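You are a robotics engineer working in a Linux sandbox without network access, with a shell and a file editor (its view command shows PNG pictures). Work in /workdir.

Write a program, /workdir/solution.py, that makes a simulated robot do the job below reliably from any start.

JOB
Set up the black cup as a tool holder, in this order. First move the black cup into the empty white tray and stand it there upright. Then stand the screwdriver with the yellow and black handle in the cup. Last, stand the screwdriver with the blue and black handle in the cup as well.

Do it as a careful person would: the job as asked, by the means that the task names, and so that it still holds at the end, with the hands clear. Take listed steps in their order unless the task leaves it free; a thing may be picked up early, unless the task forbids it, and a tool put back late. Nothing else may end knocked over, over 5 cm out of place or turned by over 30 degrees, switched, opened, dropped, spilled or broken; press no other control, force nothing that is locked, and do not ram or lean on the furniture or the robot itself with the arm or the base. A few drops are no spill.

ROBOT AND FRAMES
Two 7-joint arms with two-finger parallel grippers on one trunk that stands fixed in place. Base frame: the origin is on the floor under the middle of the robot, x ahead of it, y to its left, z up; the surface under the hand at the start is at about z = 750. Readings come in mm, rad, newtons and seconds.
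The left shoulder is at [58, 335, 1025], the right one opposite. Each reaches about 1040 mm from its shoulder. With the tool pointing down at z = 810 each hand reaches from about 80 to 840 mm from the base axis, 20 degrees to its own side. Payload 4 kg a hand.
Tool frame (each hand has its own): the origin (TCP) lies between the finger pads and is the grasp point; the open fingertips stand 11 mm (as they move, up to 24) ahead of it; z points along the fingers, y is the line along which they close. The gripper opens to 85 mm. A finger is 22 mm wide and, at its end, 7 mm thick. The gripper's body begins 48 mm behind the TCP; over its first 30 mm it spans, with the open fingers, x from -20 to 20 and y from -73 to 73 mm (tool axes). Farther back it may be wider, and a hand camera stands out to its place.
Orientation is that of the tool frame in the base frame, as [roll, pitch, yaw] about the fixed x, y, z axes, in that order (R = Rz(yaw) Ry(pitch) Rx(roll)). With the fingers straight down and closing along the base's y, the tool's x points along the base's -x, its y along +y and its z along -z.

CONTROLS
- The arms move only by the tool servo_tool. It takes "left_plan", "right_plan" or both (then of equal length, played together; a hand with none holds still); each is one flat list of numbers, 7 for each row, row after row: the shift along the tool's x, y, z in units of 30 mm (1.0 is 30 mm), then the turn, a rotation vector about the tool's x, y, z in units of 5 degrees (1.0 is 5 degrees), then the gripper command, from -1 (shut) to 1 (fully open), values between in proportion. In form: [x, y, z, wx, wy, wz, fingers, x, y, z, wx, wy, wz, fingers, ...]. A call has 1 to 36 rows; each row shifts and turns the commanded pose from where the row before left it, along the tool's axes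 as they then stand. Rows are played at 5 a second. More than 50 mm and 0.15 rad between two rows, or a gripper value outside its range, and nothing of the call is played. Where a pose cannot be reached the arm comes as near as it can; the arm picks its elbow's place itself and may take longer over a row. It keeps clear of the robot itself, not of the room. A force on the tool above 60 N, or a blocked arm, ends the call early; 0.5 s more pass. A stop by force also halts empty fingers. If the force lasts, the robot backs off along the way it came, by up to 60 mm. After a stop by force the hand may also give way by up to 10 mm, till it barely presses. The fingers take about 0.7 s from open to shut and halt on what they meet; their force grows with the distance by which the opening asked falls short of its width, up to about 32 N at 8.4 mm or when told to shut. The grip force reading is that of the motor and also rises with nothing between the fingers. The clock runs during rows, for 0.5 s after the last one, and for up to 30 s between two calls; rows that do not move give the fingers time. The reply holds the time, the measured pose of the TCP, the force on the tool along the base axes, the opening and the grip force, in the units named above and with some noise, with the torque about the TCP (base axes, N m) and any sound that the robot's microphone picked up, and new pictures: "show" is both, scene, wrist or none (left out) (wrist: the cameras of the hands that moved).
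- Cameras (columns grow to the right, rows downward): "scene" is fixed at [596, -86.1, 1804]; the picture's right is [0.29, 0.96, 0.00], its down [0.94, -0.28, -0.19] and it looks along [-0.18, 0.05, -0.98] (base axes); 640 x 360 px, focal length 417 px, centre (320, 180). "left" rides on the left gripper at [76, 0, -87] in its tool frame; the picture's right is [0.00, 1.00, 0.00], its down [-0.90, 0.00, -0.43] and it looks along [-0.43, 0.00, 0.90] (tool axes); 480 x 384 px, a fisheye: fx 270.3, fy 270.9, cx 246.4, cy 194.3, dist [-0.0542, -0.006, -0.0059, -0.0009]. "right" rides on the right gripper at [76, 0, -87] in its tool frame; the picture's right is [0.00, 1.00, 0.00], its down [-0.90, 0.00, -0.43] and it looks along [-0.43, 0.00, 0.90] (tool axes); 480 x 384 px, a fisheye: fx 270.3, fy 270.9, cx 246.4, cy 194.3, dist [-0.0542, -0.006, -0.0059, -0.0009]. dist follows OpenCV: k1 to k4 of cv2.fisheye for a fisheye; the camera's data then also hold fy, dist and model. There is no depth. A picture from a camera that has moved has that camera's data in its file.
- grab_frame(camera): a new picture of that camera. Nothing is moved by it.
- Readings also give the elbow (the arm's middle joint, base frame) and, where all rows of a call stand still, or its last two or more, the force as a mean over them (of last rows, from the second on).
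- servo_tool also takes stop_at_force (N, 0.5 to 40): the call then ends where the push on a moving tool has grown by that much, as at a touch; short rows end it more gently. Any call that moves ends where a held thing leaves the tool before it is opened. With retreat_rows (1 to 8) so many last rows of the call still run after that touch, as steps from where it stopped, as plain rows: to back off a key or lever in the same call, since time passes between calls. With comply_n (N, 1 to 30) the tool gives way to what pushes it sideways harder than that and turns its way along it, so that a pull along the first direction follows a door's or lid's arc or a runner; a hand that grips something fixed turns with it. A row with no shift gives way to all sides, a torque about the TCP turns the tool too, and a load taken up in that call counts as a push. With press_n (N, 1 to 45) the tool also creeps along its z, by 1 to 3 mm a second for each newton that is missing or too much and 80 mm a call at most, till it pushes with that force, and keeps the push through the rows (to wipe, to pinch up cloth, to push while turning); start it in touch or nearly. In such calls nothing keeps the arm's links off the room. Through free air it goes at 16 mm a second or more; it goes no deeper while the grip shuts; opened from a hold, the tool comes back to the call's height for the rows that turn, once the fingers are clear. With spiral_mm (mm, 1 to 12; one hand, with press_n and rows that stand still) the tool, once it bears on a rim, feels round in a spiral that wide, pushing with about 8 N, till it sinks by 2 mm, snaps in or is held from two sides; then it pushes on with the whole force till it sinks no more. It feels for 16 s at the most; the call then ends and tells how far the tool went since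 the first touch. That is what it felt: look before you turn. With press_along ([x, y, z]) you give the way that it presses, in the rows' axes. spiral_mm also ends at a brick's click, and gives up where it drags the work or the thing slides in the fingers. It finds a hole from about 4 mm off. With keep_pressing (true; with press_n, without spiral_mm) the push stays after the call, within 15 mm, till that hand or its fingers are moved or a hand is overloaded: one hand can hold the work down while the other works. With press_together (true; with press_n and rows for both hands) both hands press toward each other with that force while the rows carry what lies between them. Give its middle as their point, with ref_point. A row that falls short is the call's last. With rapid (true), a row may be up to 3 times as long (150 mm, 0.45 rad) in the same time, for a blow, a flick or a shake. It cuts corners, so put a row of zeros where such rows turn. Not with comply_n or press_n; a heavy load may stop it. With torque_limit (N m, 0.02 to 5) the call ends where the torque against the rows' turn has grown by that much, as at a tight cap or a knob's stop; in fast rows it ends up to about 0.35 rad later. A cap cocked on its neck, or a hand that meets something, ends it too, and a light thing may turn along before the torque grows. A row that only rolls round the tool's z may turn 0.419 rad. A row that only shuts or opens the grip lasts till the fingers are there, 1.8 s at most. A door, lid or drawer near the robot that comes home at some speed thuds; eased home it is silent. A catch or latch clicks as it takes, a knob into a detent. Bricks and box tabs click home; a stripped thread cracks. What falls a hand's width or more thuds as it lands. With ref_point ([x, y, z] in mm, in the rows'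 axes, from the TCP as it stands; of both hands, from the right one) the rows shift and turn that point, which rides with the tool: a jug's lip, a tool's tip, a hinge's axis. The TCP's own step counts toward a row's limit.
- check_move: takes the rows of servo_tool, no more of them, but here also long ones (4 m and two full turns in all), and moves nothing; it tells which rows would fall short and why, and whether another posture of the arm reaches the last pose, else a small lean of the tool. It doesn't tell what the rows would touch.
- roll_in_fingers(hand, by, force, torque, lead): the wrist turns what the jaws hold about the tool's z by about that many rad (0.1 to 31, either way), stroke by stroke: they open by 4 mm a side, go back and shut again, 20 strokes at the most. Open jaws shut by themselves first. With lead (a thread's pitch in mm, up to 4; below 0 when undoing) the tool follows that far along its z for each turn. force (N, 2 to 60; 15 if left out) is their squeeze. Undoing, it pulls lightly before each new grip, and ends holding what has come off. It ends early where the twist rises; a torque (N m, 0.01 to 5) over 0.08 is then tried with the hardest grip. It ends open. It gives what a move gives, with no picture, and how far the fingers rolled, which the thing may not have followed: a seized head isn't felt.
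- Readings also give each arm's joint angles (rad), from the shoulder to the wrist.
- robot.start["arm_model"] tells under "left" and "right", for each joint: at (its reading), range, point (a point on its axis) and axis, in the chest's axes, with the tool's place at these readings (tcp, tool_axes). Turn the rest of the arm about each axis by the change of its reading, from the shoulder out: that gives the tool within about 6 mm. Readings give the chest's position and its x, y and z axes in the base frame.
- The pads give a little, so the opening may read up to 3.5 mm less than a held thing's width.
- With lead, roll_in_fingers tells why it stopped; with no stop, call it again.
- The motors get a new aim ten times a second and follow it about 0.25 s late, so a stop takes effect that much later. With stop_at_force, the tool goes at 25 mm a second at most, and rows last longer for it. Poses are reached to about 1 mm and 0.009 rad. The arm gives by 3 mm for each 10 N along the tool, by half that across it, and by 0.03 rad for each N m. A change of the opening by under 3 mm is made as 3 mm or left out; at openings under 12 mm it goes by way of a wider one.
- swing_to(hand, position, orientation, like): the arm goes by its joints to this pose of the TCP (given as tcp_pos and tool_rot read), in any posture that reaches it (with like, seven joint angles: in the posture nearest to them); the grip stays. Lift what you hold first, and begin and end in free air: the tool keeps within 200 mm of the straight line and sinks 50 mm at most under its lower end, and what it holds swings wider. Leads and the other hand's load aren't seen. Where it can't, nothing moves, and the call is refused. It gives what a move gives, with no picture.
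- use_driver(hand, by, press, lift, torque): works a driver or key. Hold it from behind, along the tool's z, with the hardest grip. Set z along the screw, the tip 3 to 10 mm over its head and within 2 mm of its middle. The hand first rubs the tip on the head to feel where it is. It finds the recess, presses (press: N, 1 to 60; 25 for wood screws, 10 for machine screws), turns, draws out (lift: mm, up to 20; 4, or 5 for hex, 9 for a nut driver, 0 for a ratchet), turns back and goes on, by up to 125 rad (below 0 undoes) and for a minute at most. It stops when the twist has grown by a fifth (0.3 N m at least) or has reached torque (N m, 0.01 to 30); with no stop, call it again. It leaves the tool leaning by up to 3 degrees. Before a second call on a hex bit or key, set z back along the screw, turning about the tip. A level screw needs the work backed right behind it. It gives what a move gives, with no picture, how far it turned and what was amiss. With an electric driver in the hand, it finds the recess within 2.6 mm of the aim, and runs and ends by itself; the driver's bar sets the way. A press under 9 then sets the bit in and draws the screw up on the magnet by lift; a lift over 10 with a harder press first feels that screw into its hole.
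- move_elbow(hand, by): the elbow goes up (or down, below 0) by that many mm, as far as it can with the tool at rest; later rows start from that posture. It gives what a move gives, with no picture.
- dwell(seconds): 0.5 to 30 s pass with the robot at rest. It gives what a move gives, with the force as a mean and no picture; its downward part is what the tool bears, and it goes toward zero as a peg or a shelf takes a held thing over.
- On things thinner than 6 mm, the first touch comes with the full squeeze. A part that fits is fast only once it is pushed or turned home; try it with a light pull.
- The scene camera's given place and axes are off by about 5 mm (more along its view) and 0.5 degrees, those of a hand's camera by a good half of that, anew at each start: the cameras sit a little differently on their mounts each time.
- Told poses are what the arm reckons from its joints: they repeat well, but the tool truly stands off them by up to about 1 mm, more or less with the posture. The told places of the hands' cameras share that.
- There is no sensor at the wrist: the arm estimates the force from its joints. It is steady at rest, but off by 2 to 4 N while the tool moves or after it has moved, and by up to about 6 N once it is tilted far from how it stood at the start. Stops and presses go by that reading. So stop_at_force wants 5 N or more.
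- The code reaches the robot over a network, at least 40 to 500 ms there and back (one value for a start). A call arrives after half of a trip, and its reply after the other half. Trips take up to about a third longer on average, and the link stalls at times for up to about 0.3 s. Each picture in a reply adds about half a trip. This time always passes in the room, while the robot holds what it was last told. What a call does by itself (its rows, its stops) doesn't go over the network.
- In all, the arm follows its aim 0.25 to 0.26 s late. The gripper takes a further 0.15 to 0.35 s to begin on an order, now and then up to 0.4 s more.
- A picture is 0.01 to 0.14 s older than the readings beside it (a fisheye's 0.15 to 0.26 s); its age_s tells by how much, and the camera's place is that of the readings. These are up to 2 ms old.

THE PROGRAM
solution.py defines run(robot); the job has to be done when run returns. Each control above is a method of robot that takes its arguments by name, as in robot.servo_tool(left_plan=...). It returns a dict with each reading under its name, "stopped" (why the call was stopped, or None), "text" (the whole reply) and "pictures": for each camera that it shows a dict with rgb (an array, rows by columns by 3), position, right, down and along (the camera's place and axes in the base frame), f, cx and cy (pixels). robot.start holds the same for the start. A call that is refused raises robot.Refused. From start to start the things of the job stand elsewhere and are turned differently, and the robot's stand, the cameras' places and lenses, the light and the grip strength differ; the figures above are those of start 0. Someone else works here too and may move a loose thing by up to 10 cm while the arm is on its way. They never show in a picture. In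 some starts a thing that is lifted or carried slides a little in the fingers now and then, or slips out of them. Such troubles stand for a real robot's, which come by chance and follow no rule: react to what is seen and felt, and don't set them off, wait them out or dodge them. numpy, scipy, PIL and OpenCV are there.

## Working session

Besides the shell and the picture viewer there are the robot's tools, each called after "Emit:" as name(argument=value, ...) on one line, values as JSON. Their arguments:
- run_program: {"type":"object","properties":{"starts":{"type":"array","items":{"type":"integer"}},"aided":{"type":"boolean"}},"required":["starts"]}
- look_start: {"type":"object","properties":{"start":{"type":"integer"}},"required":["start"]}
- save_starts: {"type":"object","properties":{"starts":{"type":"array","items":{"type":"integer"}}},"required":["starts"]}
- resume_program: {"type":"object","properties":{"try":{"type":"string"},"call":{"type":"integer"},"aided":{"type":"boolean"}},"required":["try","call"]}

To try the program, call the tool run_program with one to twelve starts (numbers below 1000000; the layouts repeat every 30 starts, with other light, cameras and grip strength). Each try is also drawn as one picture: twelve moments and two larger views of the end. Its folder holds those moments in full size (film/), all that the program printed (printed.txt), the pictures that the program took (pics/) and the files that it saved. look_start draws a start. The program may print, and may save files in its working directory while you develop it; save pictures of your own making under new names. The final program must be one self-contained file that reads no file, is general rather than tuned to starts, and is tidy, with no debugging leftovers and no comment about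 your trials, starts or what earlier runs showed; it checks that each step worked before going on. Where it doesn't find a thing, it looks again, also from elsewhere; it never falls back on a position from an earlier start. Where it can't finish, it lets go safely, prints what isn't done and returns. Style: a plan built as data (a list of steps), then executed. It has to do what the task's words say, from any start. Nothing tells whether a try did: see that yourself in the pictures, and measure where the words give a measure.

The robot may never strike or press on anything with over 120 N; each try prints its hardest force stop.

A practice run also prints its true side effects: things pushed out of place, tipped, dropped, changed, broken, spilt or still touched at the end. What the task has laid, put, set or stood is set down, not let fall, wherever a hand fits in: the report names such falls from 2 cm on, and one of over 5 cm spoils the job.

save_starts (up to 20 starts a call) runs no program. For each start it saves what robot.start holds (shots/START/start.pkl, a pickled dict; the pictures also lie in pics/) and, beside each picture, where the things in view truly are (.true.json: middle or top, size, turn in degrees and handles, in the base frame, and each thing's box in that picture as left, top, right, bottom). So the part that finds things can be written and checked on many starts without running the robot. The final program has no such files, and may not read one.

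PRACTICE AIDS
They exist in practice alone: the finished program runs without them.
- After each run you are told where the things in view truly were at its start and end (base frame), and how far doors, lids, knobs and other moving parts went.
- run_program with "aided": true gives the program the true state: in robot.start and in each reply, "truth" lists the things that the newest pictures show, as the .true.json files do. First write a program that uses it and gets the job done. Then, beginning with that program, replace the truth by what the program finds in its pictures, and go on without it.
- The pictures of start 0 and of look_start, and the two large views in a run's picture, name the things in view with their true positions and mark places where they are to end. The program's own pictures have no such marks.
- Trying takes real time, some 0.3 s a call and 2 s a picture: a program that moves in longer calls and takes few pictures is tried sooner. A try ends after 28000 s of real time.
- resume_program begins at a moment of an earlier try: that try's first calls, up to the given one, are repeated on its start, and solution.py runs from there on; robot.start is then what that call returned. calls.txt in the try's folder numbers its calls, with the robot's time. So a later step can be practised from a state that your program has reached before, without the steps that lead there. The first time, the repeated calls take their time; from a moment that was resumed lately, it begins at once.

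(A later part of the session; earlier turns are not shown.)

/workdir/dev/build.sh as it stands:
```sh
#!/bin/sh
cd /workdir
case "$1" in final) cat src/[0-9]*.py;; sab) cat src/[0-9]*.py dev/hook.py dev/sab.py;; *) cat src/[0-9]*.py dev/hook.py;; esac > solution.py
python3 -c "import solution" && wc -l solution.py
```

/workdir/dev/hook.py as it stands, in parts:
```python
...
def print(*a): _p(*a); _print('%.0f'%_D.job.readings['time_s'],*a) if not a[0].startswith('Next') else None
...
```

Emit:
run_program(starts=[37776,38797,39818,40839,41860,42881,43919,44936,45934,46945,47962,48960], aided=false)

```text
start 37776: the program ran to its end; ended at 567 s after 188 calls; force stops 0; side effects: none; picture: runs/043_start37776/film.png
truly, at the start (base frame, mm): cup middle [991.0, -70.0, 813.0], turned 97.0 degrees; parts tray middle [616.0, 3.0, 765.0], turned 1.0 degrees; cross screwdriver middle [527.0, 434.0, 765.0], turned 42.0 degrees; flat screwdriver middle [576.0, -348.0, 765.0], turned 24.0 degrees; tester hood middle [773.0, -215.0, 837.0], turned to -0.0 degrees (shut 0.0, open 92.0)
truly, at the end (base frame, mm): cup middle [612.0, 2.0, 817.0], turned 128.0 degrees; parts tray middle [616.0, 3.0, 765.0], turned 1.0 degrees; cross screwdriver middle [611.0, 46.0, 860.0], turned -93.0 degrees; flat screwdriver middle [655.0, -2.0, 864.0], turned -172.0 degrees
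truly, parts that move: tester hood turns from 0 (shut) to 92 (open) degrees: -0 at the start, -0 to -0 on the way, -0 at the end; test button slides from 0 (shut) to 3 (open) mm: -0 at the start, -0 to -0 on the way, -0 at the end; sliding clamp rail slides from 0 (shut) to 14 (open) mm: -0 at the start, -0 to -0 on the way, -0 at the end; tool drawer slides from 0 (shut) to 380 (open) mm: 0 at the start, 0 to 0 on the way, 0 at the end; inspect button slides from 0 (shut) to 3 (open) mm: -0 at the start, -0 to -0 on the way, -0 at the end; read code button slides from 0 (shut) to 3 (open) mm: -0 at the start, -0 to -0 on the way, -0 at the end; calibrate button slides from 0 (shut) to 3 (open) mm: -0 at the start, -0 to -0 on the way, -0 at the end; blue bar lamp switch turns from -35 (shut) to 35 (open) degrees: 35 at the start, 35 to 35 on the way, 35 at the end
Next: stand the black cup in the white tray.
Next: stand the yellow and black screwdriver in the cup.
Trouble: the right hand did not arrive (stopped in row 5 (right hand): the held thing left the tool; the commanded pose is now the measured one).
Next: stand the yellow and black screwdriver in the cup.
Trouble: the right hand did not arrive (stopped in row 5 (right hand): the held thing left the tool; the commanded pose is now the measured one).
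Next: stand the yellow and black screwdriver in the cup.
Trouble: the right hand did not arrive (stopped in row 5 (right hand): the held thing left the tool; the commanded pose is now the measured one).
Next: stand the yellow and black screwdriver in the cup.
Next: stand the blue and black screwdriver in the cup.
The job is done.

start 38797: the program ran to its end; ended at 443 s after 131 calls; force stops 0; side effects: none; picture: runs/043_start38797/film.png
truly, at the start (base frame, mm): cup middle [977.0, 74.0, 813.0], turned -31.0 degrees; parts tray middle [618.0, 40.0, 765.0], turned 86.0 degrees; cross screwdriver middle [676.0, 328.0, 765.0], turned -69.0 degrees; flat screwdriver middle [578.0, -321.0, 765.0], turned 80.0 degrees; tester hood middle [773.0, -215.0, 837.0], turned to -0.0 degrees (shut 0.0, open 92.0)
truly, at the end (base frame, mm): cup middle [611.0, 48.0, 817.0], turned -64.0 degrees; parts tray middle [618.0, 40.0, 765.0], turned 86.0 degrees; cross screwdriver middle [645.0, 73.0, 860.0], turned -154.0 degrees; flat screwdriver middle [615.0, 9.0, 862.0], turned 92.0 degrees
truly, parts that move: tester hood turns from 0 (shut) to 92 (open) degrees: -0 at the start, -0 to -0 on the way, -0 at the end; test button slides from 0 (shut) to 3 (open) mm: -0 at the start, -0 to -0 on the way, -0 at the end; inspect button slides from 0 (shut) to 3 (open) mm: -0 at the start, -0 to -0 on the way, -0 at the end; read code button slides from 0 (shut) to 3 (open) mm: -0 at the start, -0 to -0 on the way, -0 at the end; tool drawer slides from 0 (shut) to 380 (open) mm: 0 at the start, 0 to 0 on the way, 0 at the end; calibrate button slides from 0 (shut) to 3 (open) mm: -0 at the start, -0 to -0 on the way, -0 at the end; blue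 bar lamp switch turns from -35 (shut) to 35 (open) degrees: 35 at the start, 35 to 35 on the way, 35 at the end; ring light dial turns from -100 (shut) to 100 (open) degrees: 100 at the start, 100 to 100 on the way, 100 at the end
Next: stand the black cup in the white tray.
Next: stand the yellow and black screwdriver in the cup.
Trouble: the yellow screwdriver has moved.
Next: stand the yellow and black screwdriver in the cup.
Next: stand the blue and black screwdriver in the cup.
The job is done.

start 39818: the program ran to its end; ended at 820 s after 241 calls; force stops 0; side effects: none; picture: runs/043_start39818/film.png
truly, at the start (base frame, mm): cup middle [918.0, -22.0, 813.0], turned -82.0 degrees; parts tray middle [503.0, 15.0, 765.0], turned 20.0 degrees; cross screwdriver middle [549.0, 267.0, 765.0], turned -116.0 degrees; flat screwdriver middle [571.0, -266.0, 765.0], turned -133.0 degrees
truly, at the end (base frame, mm): cup middle [502.0, 18.0, 817.0], turned -54.0 degrees; parts tray middle [503.0, 15.0, 765.0], turned 20.0 degrees; cross screwdriver middle [544.0, -2.0, 859.0], turned 127.0 degrees; flat screwdriver middle [479.0, 16.0, 843.0], turned 33.0 degrees
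truly, parts that move: tester hood turns from 0 (shut) to 92 (open) degrees: -0 at the start, -0 to -0 on the way, -0 at the end; test button slides from 0 (shut) to 3 (open) mm: -0 at the start, -0 to -0 on the way, -0 at the end; tool drawer slides from 0 (shut) to 380 (open) mm: 0 at the start, 0 to 0 on the way, 0 at the end; inspect button slides from 0 (shut) to 3 (open) mm: -0 at the start, -0 to -0 on the way, -0 at the end; read code button slides from 0 (shut) to 3 (open) mm: -0 at the start, -0 to -0 on the way, -0 at the end; calibrate button slides from 0 (shut) to 3 (open) mm: -0 at the start, -0 to -0 on the way, -0 at the end; blue bar lamp switch turns from -35 (shut) to 35 (open) degrees: 35 at the start, 35 to 35 on the way, 35 at the end; ring light dial turns from -100 (shut) to 100 (open) degrees: 100 at the start, 100 to 100 on the way, 100 at the end
Next: stand the black cup in the white tray.
Next: stand the yellow and black screwdriver in the cup.
Trouble: the yellow screwdriver has moved.
Next: stand the yellow and black screwdriver in the cup.
Trouble: the left hand did not arrive (stopped in row 8 (left hand): the held thing left the tool; the commanded pose is now the measured one).
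Next: stand the yellow and black screwdriver in the cup.
Trouble: the left hand did not arrive (stopped in row 8 (left hand): the held thing left the tool; the commanded pose is now the measured one).
Next: stand the yellow and black screwdriver in the cup.
Next: stand the blue and black screwdriver in the cup.
Trouble: the left hand did not arrive (stopped in row 5 (left hand): the held thing left the tool; the commanded pose is now the measured one).
Next: stand the blue and black screwdriver in the cup.
Trouble: the blue screwdriver has moved.
Next: stand the blue and black screwdriver in the cup.
Trouble: the blue screwdriver needs another grasp.
Next: stand the blue and black screwdriver in the cup.
The job is done.

start 40839: the program ran to its end; ended at 329 s after 110 calls; force stops 0; side effects: none; picture: runs/043_start40839/film.png
truly, at the start (base frame, mm): cup middle [938.0, -23.0, 813.0], turned -88.0 degrees; parts tray middle [514.0, -70.0, 765.0], turned 72.0 degrees; cross screwdriver middle [435.0, 299.0, 765.0], turned 66.0 degrees; flat screwdriver middle [476.0, -486.0, 765.0], turned -98.0 degrees; tester hood middle [723.0, -265.0, 837.0], turned to -0.0 degrees (shut 0.0, open 92.0)
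truly, at the end (base frame, mm): cup middle [513.0, -74.0, 817.0], turned -55.0 degrees; parts tray middle [514.0, -70.0, 765.0], turned 72.0 degrees; cross screwdriver middle [510.0, -33.0, 859.0], turned -90.0 degrees; flat screwdriver middle [556.0, -81.0, 865.0], turned -174.0 degrees
truly, parts that move: tester hood turns from 0 (shut) to 92 (open) degrees: -0 at the start, -0 to -0 on the way, -0 at the end; inspect button slides from 0 (shut) to 3 (open) mm: -0 at the start, -0 to -0 on the way, -0 at the end; back belt switch turns from -50 (shut) to 50 (open) degrees: 0 at the start, 0 to 0 on the way, 0 at the end; belt speed dial turns from -90 (shut) to 90 (open) degrees: 0 at the start, 0 to 0 on the way, 0 at the end; test button slides from 0 (shut) to 3 (open) mm: -0 at the start, -0 to -0 on the way, -0 at the end; tool drawer slides from 0 (shut) to 380 (open) mm: 0 at the start, 0 to 0 on the way, 0 at the end; read code button slides from 0 (shut) to 3 (open) mm: -0 at the start, -0 to -0 on the way, -0 at the end; stock cupboard door turns from 0 (shut) to 110 (open) degrees: 0 at the start, 0 to 0 on the way, 0 at the end
Next: stand the black cup in the white tray.
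Next: stand the yellow and black screwdriver in the cup.
Next: stand the blue and black screwdriver in the cup.
The job is done.

start 41860: the program ran to its end; ended at 366 s after 114 calls; force stops 0; side effects: none; picture: runs/043_start41860/film.png
truly, at the start (base frame, mm): cup middle [991.0, 29.0, 813.0], turned 57.0 degrees; parts tray middle [600.0, 2.0, 765.0], turned -90.0 degrees; cross screwdriver middle [474.0, 311.0, 765.0], turned -93.0 degrees; flat screwdriver middle [626.0, -184.0, 765.0], turned -138.0 degrees
truly, at the end (base frame, mm): cup middle [601.0, 4.0, 817.0], turned 3.0 degrees; parts tray middle [600.0, 2.0, 765.0], turned -90.0 degrees; cross screwdriver middle [639.0, -15.0, 860.0], turned 152.0 degrees; flat screwdriver middle [605.0, 46.0, 865.0], turned -91.0 degrees
truly, parts that move: tester hood turns from 0 (shut) to 92 (open) degrees: -0 at the start, -0 to -0 on the way, -0 at the end; test button slides from 0 (shut) to 3 (open) mm: -0 at the start, -0 to -0 on the way, -0 at the end; inspect button slides from 0 (shut) to 3 (open) mm: -0 at the start, -0 to -0 on the way, -0 at the end; read code button slides from 0 (shut) to 3 (open) mm: -0 at the start, -0 to -0 on the way, -0 at the end; calibrate button slides from 0 (shut) to 3 (open) mm: -0 at the start, -0 to -0 on the way, -0 at the end; tool drawer slides from 0 (shut) to 380 (open) mm: 0 at the start, 0 to 0 on the way, 0 at the end; blue bar lamp switch turns from -35 (shut) to 35 (open) degrees: 35 at the start, 35 to 35 on the way, 35 at the end; ring light dial turns from -100 (shut) to 100 (open) degrees: 100 at the start, 100 to 100 on the way, 100 at the end
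Next: stand the black cup in the white tray.
Next: stand the yellow and black screwdriver in the cup.
Next: stand the blue and black screwdriver in the cup.
The job is done.

start 42881: the program ran to its end; ended at 490 s after 134 calls; force stops 0; side effects: none; picture: runs/043_start42881/film.png
truly, at the start (base frame, mm): cup middle [904.0, -15.0, 813.0], turned 18.0 degrees; parts tray middle [598.0, -43.0, 765.0], turned -75.0 degrees; cross screwdriver middle [547.0, 262.0, 765.0], turned 103.0 degrees; flat screwdriver middle [521.0, -297.0, 765.0], turned 100.0 degrees; tester hood middle [723.0, -315.0, 837.0], turned to -0.0 degrees (shut 0.0, open 92.0)
truly, at the end (base frame, mm): cup middle [618.0, -40.0, 817.0], turned 47.0 degrees; parts tray middle [598.0, -43.0, 765.0], turned -75.0 degrees; cross screwdriver middle [657.0, -60.0, 860.0], turned 151.0 degrees; flat screwdriver middle [597.0, -3.0, 864.0], turned -80.0 degrees
truly, parts that move: tester hood turns from 0 (shut) to 92 (open) degrees: -0 at the start, -0 to -0 on the way, -0 at the end; inspect button slides from 0 (shut) to 3 (open) mm: -0 at the start, -0 to -0 on the way, -0 at the end; read code button slides from 0 (shut) to 3 (open) mm: -0 at the start, -0 to -0 on the way, -0 at the end; calibrate button slides from 0 (shut) to 3 (open) mm: -0 at the start, -0 to -0 on the way, -0 at the end; test button slides from 0 (shut) to 3 (open) mm: -0 at the start, -0 to -0 on the way, -0 at the end; tool drawer slides from 0 (shut) to 380 (open) mm: 0 at the start, 0 to 0 on the way, 0 at the end; blue bar lamp switch turns from -35 (shut) to 35 (open) degrees: 35 at the start, 35 to 35 on the way, 35 at the end; ring light dial turns from -100 (shut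) to 100 (open) degrees: 100 at the start, 100 to 100 on the way, 100 at the end
Next: stand the black cup in the white tray.
Next: stand the yellow and black screwdriver in the cup.
Next: stand the blue and black screwdriver in the cup.
Trouble: the right hand did not arrive (stopped in row 5 (right hand): the held thing left the tool; the commanded pose is now the measured one).
Next: stand the blue and black screwdriver in the cup.
The job is done.

start 43919: the program ran to its end; ended at 668 s after 216 calls; force stops 0; side effects: none; picture: runs/043_start43919/film.png
truly, at the start (base frame, mm): cup middle [820.0, -89.0, 813.0], turned 22.0 degrees; parts tray middle [438.0, 35.0, 765.0], turned -22.0 degrees; cross screwdriver middle [500.0, 469.0, 765.0], turned -160.0 degrees; flat screwdriver middle [543.0, -283.0, 765.0], turned 127.0 degrees; tester hood middle [673.0, -215.0, 837.0], turned to -0.0 degrees (shut 0.0, open 92.0); test button middle [655.0, -360.0, 794.0], slid to -0.0 (shut 0.0, open 3.0)
truly, at the end (base frame, mm): cup middle [437.0, 36.0, 817.0], turned -8.0 degrees; parts tray middle [438.0, 35.0, 765.0], turned -22.0 degrees; cross screwdriver middle [448.0, 48.0, 838.0], turned -129.0 degrees; flat screwdriver middle [453.0, -3.0, 864.0], turned 102.0 degrees
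truly, parts that move: tester hood turns from 0 (shut) to 92 (open) degrees: -0 at the start, -0 to -0 on the way, -0 at the end; test button slides from 0 (shut) to 3 (open) mm: -0 at the start, -0 to -0 on the way, -0 at the end; tool drawer slides from 0 (shut) to 380 (open) mm: 0 at the start, 0 to 0 on the way, 0 at the end; inspect button slides from 0 (shut) to 3 (open) mm: -0 at the start, -0 to -0 on the way, -0 at the end; read code button slides from 0 (shut) to 3 (open) mm: -0 at the start, -0 to -0 on the way, -0 at the end; calibrate button slides from 0 (shut) to 3 (open) mm: -0 at the start, -0 to -0 on the way, -0 at the end; blue bar lamp switch turns from -35 (shut) to 35 (open) degrees: 35 at the start, 35 to 35 on the way, 35 at the end; ring light dial turns from -100 (shut) to 100 (open) degrees: 100 at the start, 100 to 100 on the way, 100 at the end
Next: stand the black cup in the white tray.
Trouble: the right hand did not arrive (stopped in row 4 (right hand): the held thing left the tool; the commanded pose is now the measured one).
Next: stand the black cup in the white tray.
Trouble: the right hand did not arrive (stopped in row 16 (right hand): the held thing left the tool; the commanded pose is now the measured one).
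Next: stand the black cup in the white tray.
Trouble: the cup had fallen and was first set upright on the bench.
Next: stand the black cup in the white tray.
Next: stand the yellow and black screwdriver in the cup.
Next: stand the blue and black screwdriver in the cup.
Trouble: the blue screwdriver needs another grasp.
Next: stand the blue and black screwdriver in the cup.
The job is done.

start 44936: the program ran to its end; ended at 316 s after 112 calls; force stops 0; side effects: none; picture: runs/043_start44936/film.png
truly, at the start (base frame, mm): cup middle [840.0, -42.0, 813.0], turned 113.0 degrees; parts tray middle [486.0, -176.0, 765.0], turned -2.0 degrees; cross screwdriver middle [503.0, 94.0, 765.0], turned 166.0 degrees; flat screwdriver middle [484.0, -461.0, 765.0], turned -124.0 degrees; tester hood middle [723.0, -215.0, 837.0], turned to -0.0 degrees (shut 0.0, open 92.0); test button middle [705.0, -360.0, 794.0], slid to -0.0 (shut 0.0, open 3.0)
truly, at the end (base frame, mm): cup middle [492.0, -175.0, 817.0], turned 120.0 degrees; parts tray middle [486.0, -176.0, 765.0], turned -3.0 degrees; cross screwdriver middle [518.0, -209.0, 860.0], turned 132.0 degrees; flat screwdriver middle [461.0, -146.0, 864.0], turned -46.0 degrees
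truly, parts that move: tester hood turns from 0 (shut) to 92 (open) degrees: -0 at the start, -0 to -0 on the way, -0 at the end; test button slides from 0 (shut) to 3 (open) mm: -0 at the start, -0 to -0 on the way, -0 at the end; inspect button slides from 0 (shut) to 3 (open) mm: -0 at the start, -0 to -0 on the way, -0 at the end; tool drawer slides from 0 (shut) to 380 (open) mm: 0 at the start, 0 to 0 on the way, 0 at the end; read code button slides from 0 (shut) to 3 (open) mm: -0 at the start, -0 to -0 on the way, -0 at the end; calibrate button slides from 0 (shut) to 3 (open) mm: -0 at the start, -0 to -0 on the way, -0 at the end; spares drawer slides from 0 (shut) to 380 (open) mm: 0 at the start, 0 to 0 on the way, 0 at the end
Next: stand the black cup in the white tray.
Next: stand the yellow and black screwdriver in the cup.
Next: stand the blue and black screwdriver in the cup.
The job is done.

start 45934: the program ran to its end; ended at 345 s after 117 calls; force stops 0; side effects: none; picture: runs/043_start45934/film.png
truly, at the start (base frame, mm): cup middle [896.0, -132.0, 813.0], turned 39.0 degrees; parts tray middle [482.0, -144.0, 765.0], turned -148.0 degrees; cross screwdriver middle [434.0, 352.0, 765.0], turned -99.0 degrees; flat screwdriver middle [471.0, -368.0, 765.0], turned 24.0 degrees
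truly, at the end (base frame, mm): cup middle [481.0, -144.0, 817.0], turned 52.0 degrees; parts tray middle [482.0, -144.0, 765.0], turned -148.0 degrees; cross screwdriver middle [512.0, -173.0, 860.0], turned 136.0 degrees; flat screwdriver middle [497.0, -102.0, 864.0], turned -128.0 degrees
truly, parts that move: inspect button slides from 0 (shut) to 3 (open) mm: -0 at the start, -0 to -0 on the way, -0 at the end; tester hood turns from 0 (shut) to 92 (open) degrees: -0 at the start, -0 to -0 on the way, -0 at the end; back belt switch turns from -50 (shut) to 50 (open) degrees: 0 at the start, 0 to 0 on the way, 0 at the end; belt speed dial turns from -90 (shut) to 90 (open) degrees: 0 at the start, 0 to 0 on the way, 0 at the end; test button slides from 0 (shut) to 3 (open) mm: -0 at the start, -0 to -0 on the way, -0 at the end; tool drawer slides from 0 (shut) to 380 (open) mm: 0 at the start, 0 to 0 on the way, 0 at the end; read code button slides from 0 (shut) to 3 (open) mm: -0 at the start, -0 to -0 on the way, -0 at the end; calibrate button slides from 0 (shut) to 3 (open) mm: -0 at the start, -0 to -0 on the way, -0 at the end
Next: stand the black cup in the white tray.
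Next: stand the yellow and black screwdriver in the cup.
Next: stand the blue and black screwdriver in the cup.
The job is done.

start 46945: the program ran to its end; ended at 349 s after 114 calls; force stops 0; side effects: none; picture: runs/043_start46945/film.png
truly, at the start (base frame, mm): cup middle [830.0, -9.0, 813.0], turned 85.0 degrees; parts tray middle [527.0, -64.0, 765.0], turned 78.0 degrees; cross screwdriver middle [598.0, 359.0, 765.0], turned -88.0 degrees; flat screwdriver middle [565.0, -401.0, 765.0], turned 172.0 degrees
truly, at the end (base frame, mm): cup middle [521.0, -67.0, 817.0], turned 100.0 degrees; parts tray middle [527.0, -64.0, 765.0], turned 78.0 degrees; cross screwdriver middle [563.0, -58.0, 860.0], turned -163.0 degrees; flat screwdriver middle [487.0, -38.0, 865.0], turned -58.0 degrees
truly, parts that move: inspect button slides from 0 (shut) to 3 (open) mm: -0 at the start, -0 to -0 on the way, -0 at the end; tester hood turns from 0 (shut) to 92 (open) degrees: -0 at the start, -0 to -0 on the way, -0 at the end; test button slides from 0 (shut) to 3 (open) mm: -0 at the start, -0 to -0 on the way, -0 at the end; tool drawer slides from 0 (shut) to 380 (open) mm: 0 at the start, 0 to 0 on the way, 0 at the end; read code button slides from 0 (shut) to 3 (open) mm: -0 at the start, -0 to -0 on the way, -0 at the end; calibrate button slides from 0 (shut) to 3 (open) mm: -0 at the start, -0 to -0 on the way, -0 at the end; blue bar lamp switch turns from -35 (shut) to 35 (open) degrees: 35 at the start, 35 to 35 on the way, 35 at the end; ring light dial turns from -100 (shut) to 100 (open) degrees: 100 at the start, 100 to 100 on the way, 100 at the end
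Next: stand the black cup in the white tray.
Next: stand the yellow and black screwdriver in the cup.
Next: stand the blue and black screwdriver in the cup.
The job is done.

start 47962: the program ran to its end; ended at 449 s after 135 calls; force stops 0; side effects: none; picture: runs/043_start47962/film.png
truly, at the start (base frame, mm): cup middle [886.0, -234.0, 813.0], turned 58.0 degrees; parts tray middle [433.0, -81.0, 765.0], turned 89.0 degrees; cross screwdriver middle [425.0, 305.0, 765.0], turned 111.0 degrees; flat screwdriver middle [502.0, -437.0, 765.0], turned 15.0 degrees; power board middle [715.0, 42.0, 781.0], turned -90.0 degrees; power board middle [715.0, 115.0, 781.0], turned -92.0 degrees; plug-in relay middle [733.0, 104.0, 771.0], turned -92.0 degrees; board tray middle [715.0, 115.0, 761.0], turned -90.0 degrees; power board middle [715.0, 188.0, 781.0], turned -89.0 degrees; plug-in relay middle [733.0, 178.0, 771.0], turned -89.0 degrees; inspect button middle [672.0, 390.0, 808.0], slid to -0.0 (shut 0.0, open 3.0)
truly, at the end (base frame, mm): cup middle [433.0, -80.0, 817.0], turned 93.0 degrees; parts tray middle [433.0, -81.0, 765.0], turned 89.0 degrees; cross screwdriver middle [470.0, -101.0, 860.0], turned 144.0 degrees; flat screwdriver middle [454.0, -42.0, 864.0], turned -128.0 degrees
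truly, parts that move: inspect button slides from 0 (shut) to 3 (open) mm: -0 at the start, -0 to -0 on the way, -0 at the end; read code button slides from 0 (shut) to 3 (open) mm: -0 at the start, -0 to -0 on the way, -0 at the end; calibrate button slides from 0 (shut) to 3 (open) mm: -0 at the start, -0 to -0 on the way, -0 at the end; tester hood turns from 0 (shut) to 92 (open) degrees: -0 at the start, -0 to -0 on the way, -0 at the end; test button slides from 0 (shut) to 3 (open) mm: -0 at the start, -0 to -0 on the way, -0 at the end; tool drawer slides from 0 (shut) to 380 (open) mm: 0 at the start, 0 to 0 on the way, 0 at the end; blue bar lamp switch turns from -35 (shut) to 35 (open) degrees: 35 at the start, 35 to 35 on the way, 35 at the end
Next: stand the black cup in the white tray.
Trouble: the cup is not where it was.
Next: stand the black cup in the white tray.
Next: stand the yellow and black screwdriver in the cup.
Next: stand the blue and black screwdriver in the cup.
The job is done.

start 48960: the program ran to its end; ended at 333 s after 112 calls; force stops 0; side effects: none; picture: runs/043_start48960/film.png
truly, at the start (base frame, mm): cup middle [669.0, -11.0, 813.0], turned -175.0 degrees; parts tray middle [435.0, 6.0, 765.0], turned 73.0 degrees; cross screwdriver middle [506.0, 297.0, 765.0], turned -37.0 degrees; flat screwdriver middle [491.0, -217.0, 765.0], turned 7.0 degrees
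truly, at the end (base frame, mm): cup middle [433.0, 4.0, 817.0], turned -161.0 degrees; parts tray middle [435.0, 6.0, 765.0], turned 73.0 degrees; cross screwdriver middle [422.0, -37.0, 860.0], turned 81.0 degrees; flat screwdriver middle [389.0, 9.0, 865.0], turned 5.0 degrees
truly, parts that move: tester hood turns from 0 (shut) to 92 (open) degrees: -0 at the start, -0 to -0 on the way, -0 at the end; test button slides from 0 (shut) to 3 (open) mm: -0 at the start, -0 to -0 on the way, -0 at the end; tool drawer slides from 0 (shut) to 380 (open) mm: 0 at the start, 0 to 0 on the way, 0 at the end; inspect button slides from 0 (shut) to 3 (open) mm: -0 at the start, -0 to -0 on the way, -0 at the end; read code button slides from 0 (shut) to 3 (open) mm: -0 at the start, -0 to -0 on the way, -0 at the end; calibrate button slides from 0 (shut) to 3 (open) mm: -0 at the start, -0 to -0 on the way, -0 at the end; blue bar lamp switch turns from -35 (shut) to 35 (open) degrees: 35 at the start, 35 to 35 on the way, 35 at the end; ring light dial turns from -100 (shut) to 100 (open) degrees: 100 at the start, 100 to 100 on the way, 100 at the end
Next: stand the black cup in the white tray.
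Next: stand the yellow and black screwdriver in the cup.
Next: stand the blue and black screwdriver in the cup.
The job is done.
```

View /workdir/runs/043_start43919/film.png

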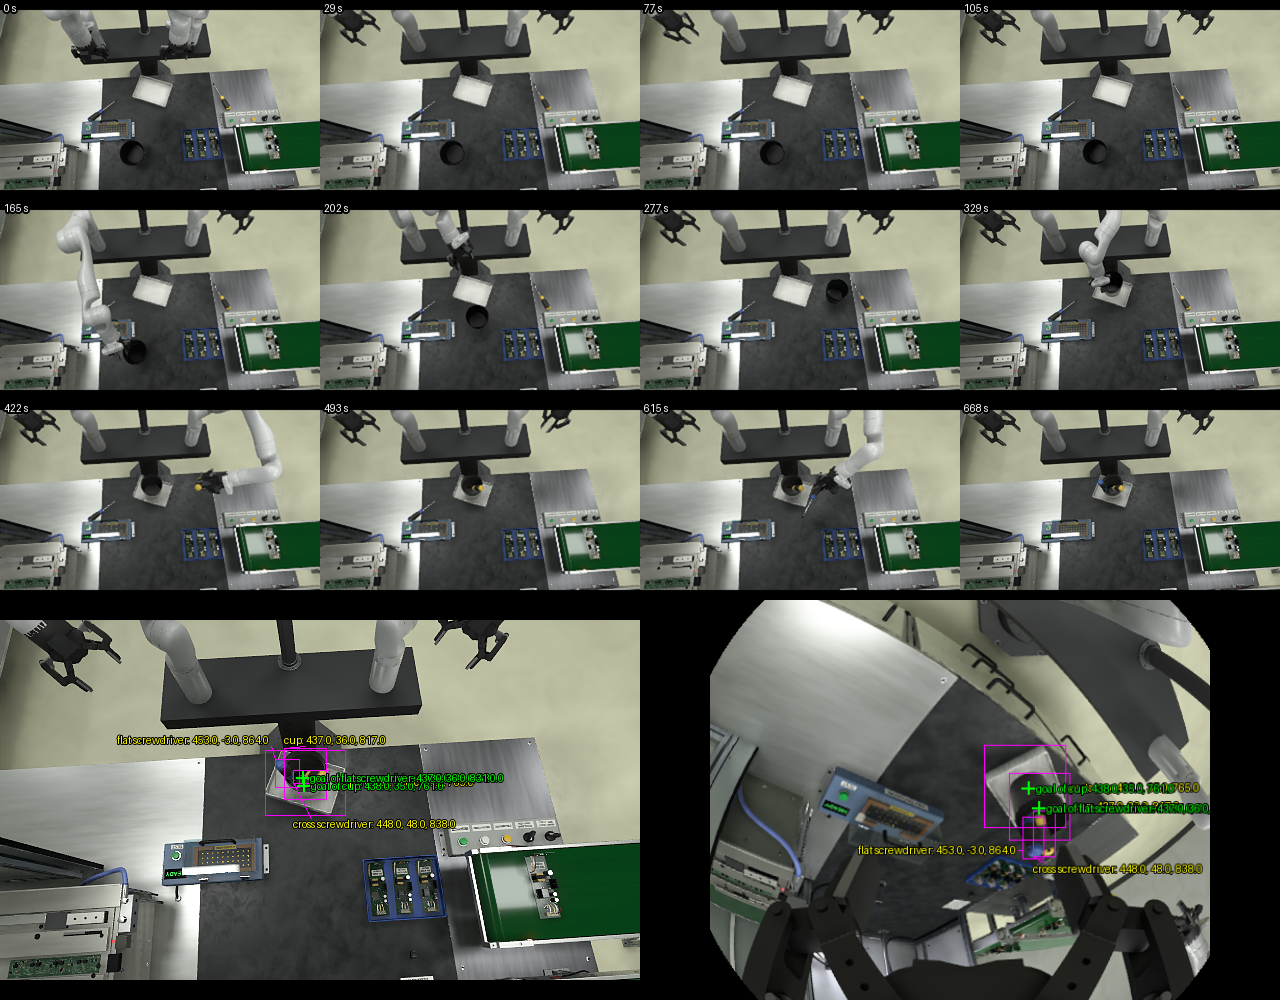

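```bash
cd /workdir && python3 - <<'E'
import cv2,numpy as np,glob
ims=[]
for n in (37776,38797,39818,40839,41860,42881,43919,44936,45934,46945,47962,48960):
    d=f'runs/043_start{n}/pics/'; import json
    f=sorted(glob.glob(d+'*.png'))[-1]; im=cv2.imread(f); im=(255*(im/255.)**.7).astype(np.uint8)[40:300,110:390]
    im=cv2.resize(im,(320,297)); cv2.putText(im,str(n),(5,20),0,.6,(0,0,255),2); ims.append(im)
cv2.imwrite('/tmp/m.png',np.vstack([np.hstack(ims[i:i+4]) for i in (0,4,8)]))
E
cmp solution.py /tmp/final_v5.py && echo same; grep -n "#" solution.py | cut -c1-110
```

```text
same
26:# A screwdriver, measured from its butt: coloured cap, black grip, coloured collar, shaft.
32:# How one may lie, flat or propped on a rim: the height of its handle's middle and its slope toward the tip
40:# The part of the bench that is searched and mapped.
56:# ---------------------------------------------------------------- geometry
168:# ---------------------------------------------------------------- arm model
244:# ---------------------------------------------------------------- pictures
319:# ---------------------------------------------------------------- finding things
320:# A "votes" function tells, for each trial placing of a shape, how well each of its edges shows in a
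321:# view: from -1 to 1, NaN where it is hidden.  `blur` is how far off, in mm, a trial may still be.
641:# ---------------------------------------------------------------- what stands on the bench
647:# Boxes (least x, most x, least y, most y, top) measured from the middle of the tester and of the board tr
751:# ---------------------------------------------------------------- moving an arm
757:# What a hand holds: its balls in the tool frame, and the tool's pose were it resting on the bench at the 
949:# ---------------------------------------------------------------- choosing grasps and ways
958:# A grasp of a lying screwdriver at a station along it: the tool tilts toward the tip and rolls to the sid
959:# `way` is 1 with the camera toward the tip; `gap` is the opening on the way down.
1177:# ---------------------------------------------------------------- the job
1181:# Spots of the bench to look down on when something is not found.
1196:    # -- looking
1277:    # -- the cup
1343:    # -- the screwdrivers
1422:    # -- letting go
```

View /tmp/m.png

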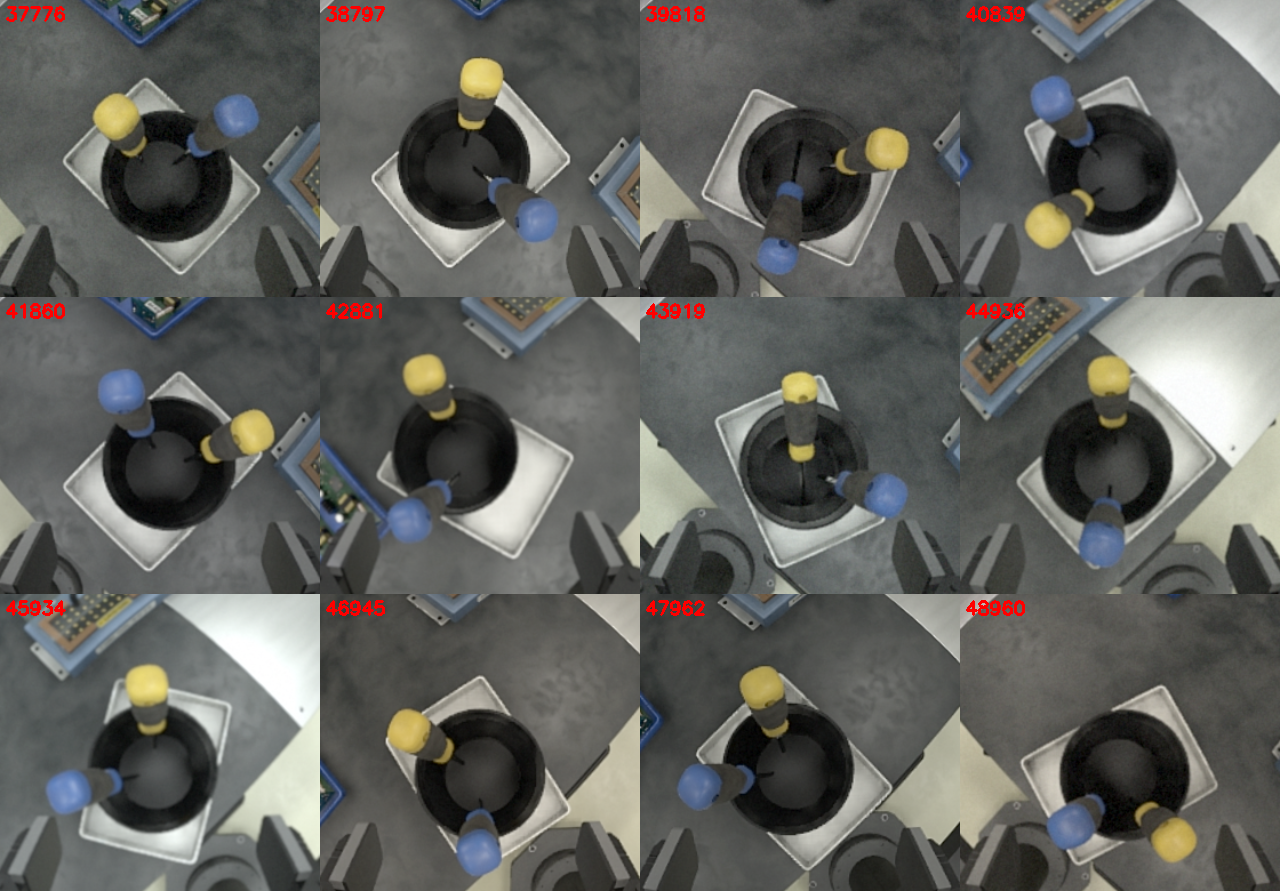

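```bash
cd /workdir && sed -n 10,40p runs/043_start42881/calls.txt | paste - - - - - -; cat > solution.py <<'E'
def run(robot):
    s=robot.start
    print({k:s[k] for k in s if k.endswith(('tcp_pos','finger_gap'))})
    r=robot.grab_frame(camera='scene')
    for t in r.get('truth') or []:
        if t['name'] in('cup','parts tray'): print(t['name'],t['centre'],t['yaw'],t['tilt'])
E
python3 - <<'E'
import cv2,numpy as np,glob
fs=sorted(glob.glob('/workdir/runs/043_start42881/pics/*.png')); print([f[-14:] for f in fs[:18]])
E
```

```text
10 45.2 s grab_frame	11 49.7 s swing_to	12 53.7 s swing_to	13 83.5 s servo_tool	14 86.7 s swing_to	15 89.5 s swing_to
16 90.0 s grab_frame	17 92.1 s servo_tool	18 92.6 s grab_frame	19 96.0 s servo_tool	20 98.2 s servo_tool	21 100.3 s servo_tool
22 104.7 s servo_tool	23 105.1 s grab_frame	24 106.0 s grab_frame	25 106.8 s grab_frame	26 108.4 s servo_tool	27 113.3 s servo_tool
28 113.8 s grab_frame	29 114.7 s grab_frame	30 115.5 s grab_frame	31 118.1 s servo_tool	32 120.7 s servo_tool	33 124.4 s swing_to
34 127.9 s swing_to	35 130.2 s servo_tool	36 130.7 s grab_frame	37 131.5 s grab_frame	38 132.4 s grab_frame	39 142.5 s swing_to
40 146.5 s swing_to					
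['s/000_left.png', '/000_right.png', '/000_scene.png', '/009_scene.png', 's/010_left.png', '/011_right.png', 's/015_left.png', '/024_right.png', '/026_right.png', '/033_scene.png', 's/034_left.png', '/035_right.png', '/039_scene.png', 's/040_left.png', '/041_right.png', '/049_scene.png', 's/050_left.png', '/051_right.png']
```

View /workdir/runs/043_start42881/film.png

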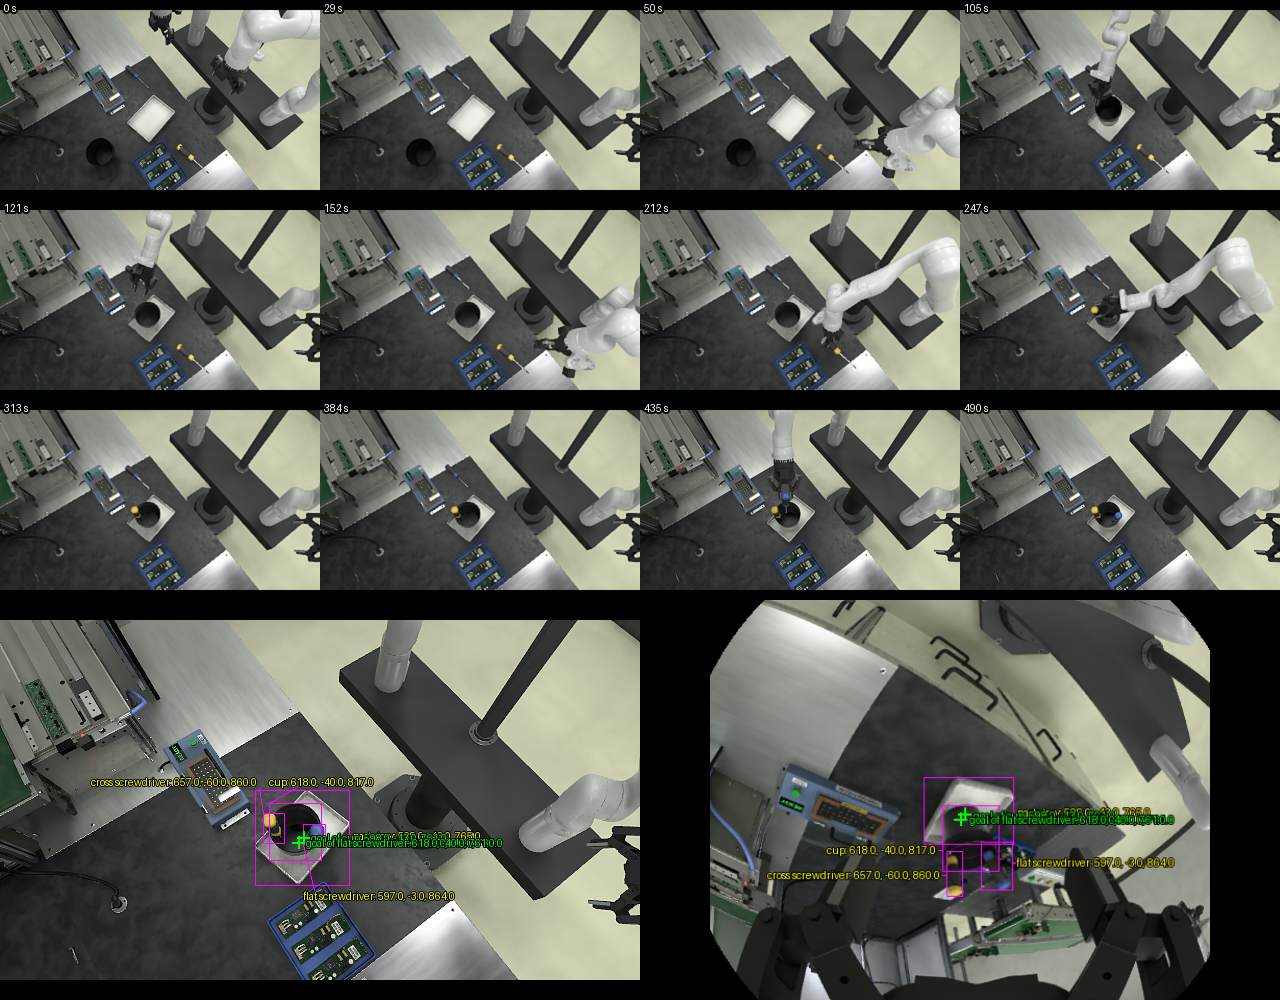

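```bash
cd /workdir && dev/build.sh final && cmp solution.py /tmp/final_v5.py && echo "identical to the tested file"; awk 'length>120' solution.py | wc -l; grep -n -i -E "truth|pickle|[^_]open\(|imread|np\.load" solution.py; tail -16 solution.py
```

```text
1480 solution.py
identical to the tested file
0
def run(robot):
    job = Job(robot)
    to_do, times_stuck = PLAN, 0
    for attempts_left in range(ATTEMPTS, -1, -1):
        try:
            job.clear_hands()
            job.survey()
            to_do = list(dropwhile(lambda step: step.is_done(job.bench), PLAN))
            if not to_do or not attempts_left or times_stuck == MOST_TIMES_STUCK:
                break
            print(f"Next: {to_do[0].task}.")
            to_do[0].do(job)
        except (Trouble, robot.Refused) as trouble:
            print(f"Trouble: {trouble}.")
            times_stuck += isinstance(trouble, Stuck)
    print("Not done: " + "; ".join(step.task for step in to_do) + "." if to_do else "The job is done.")
```

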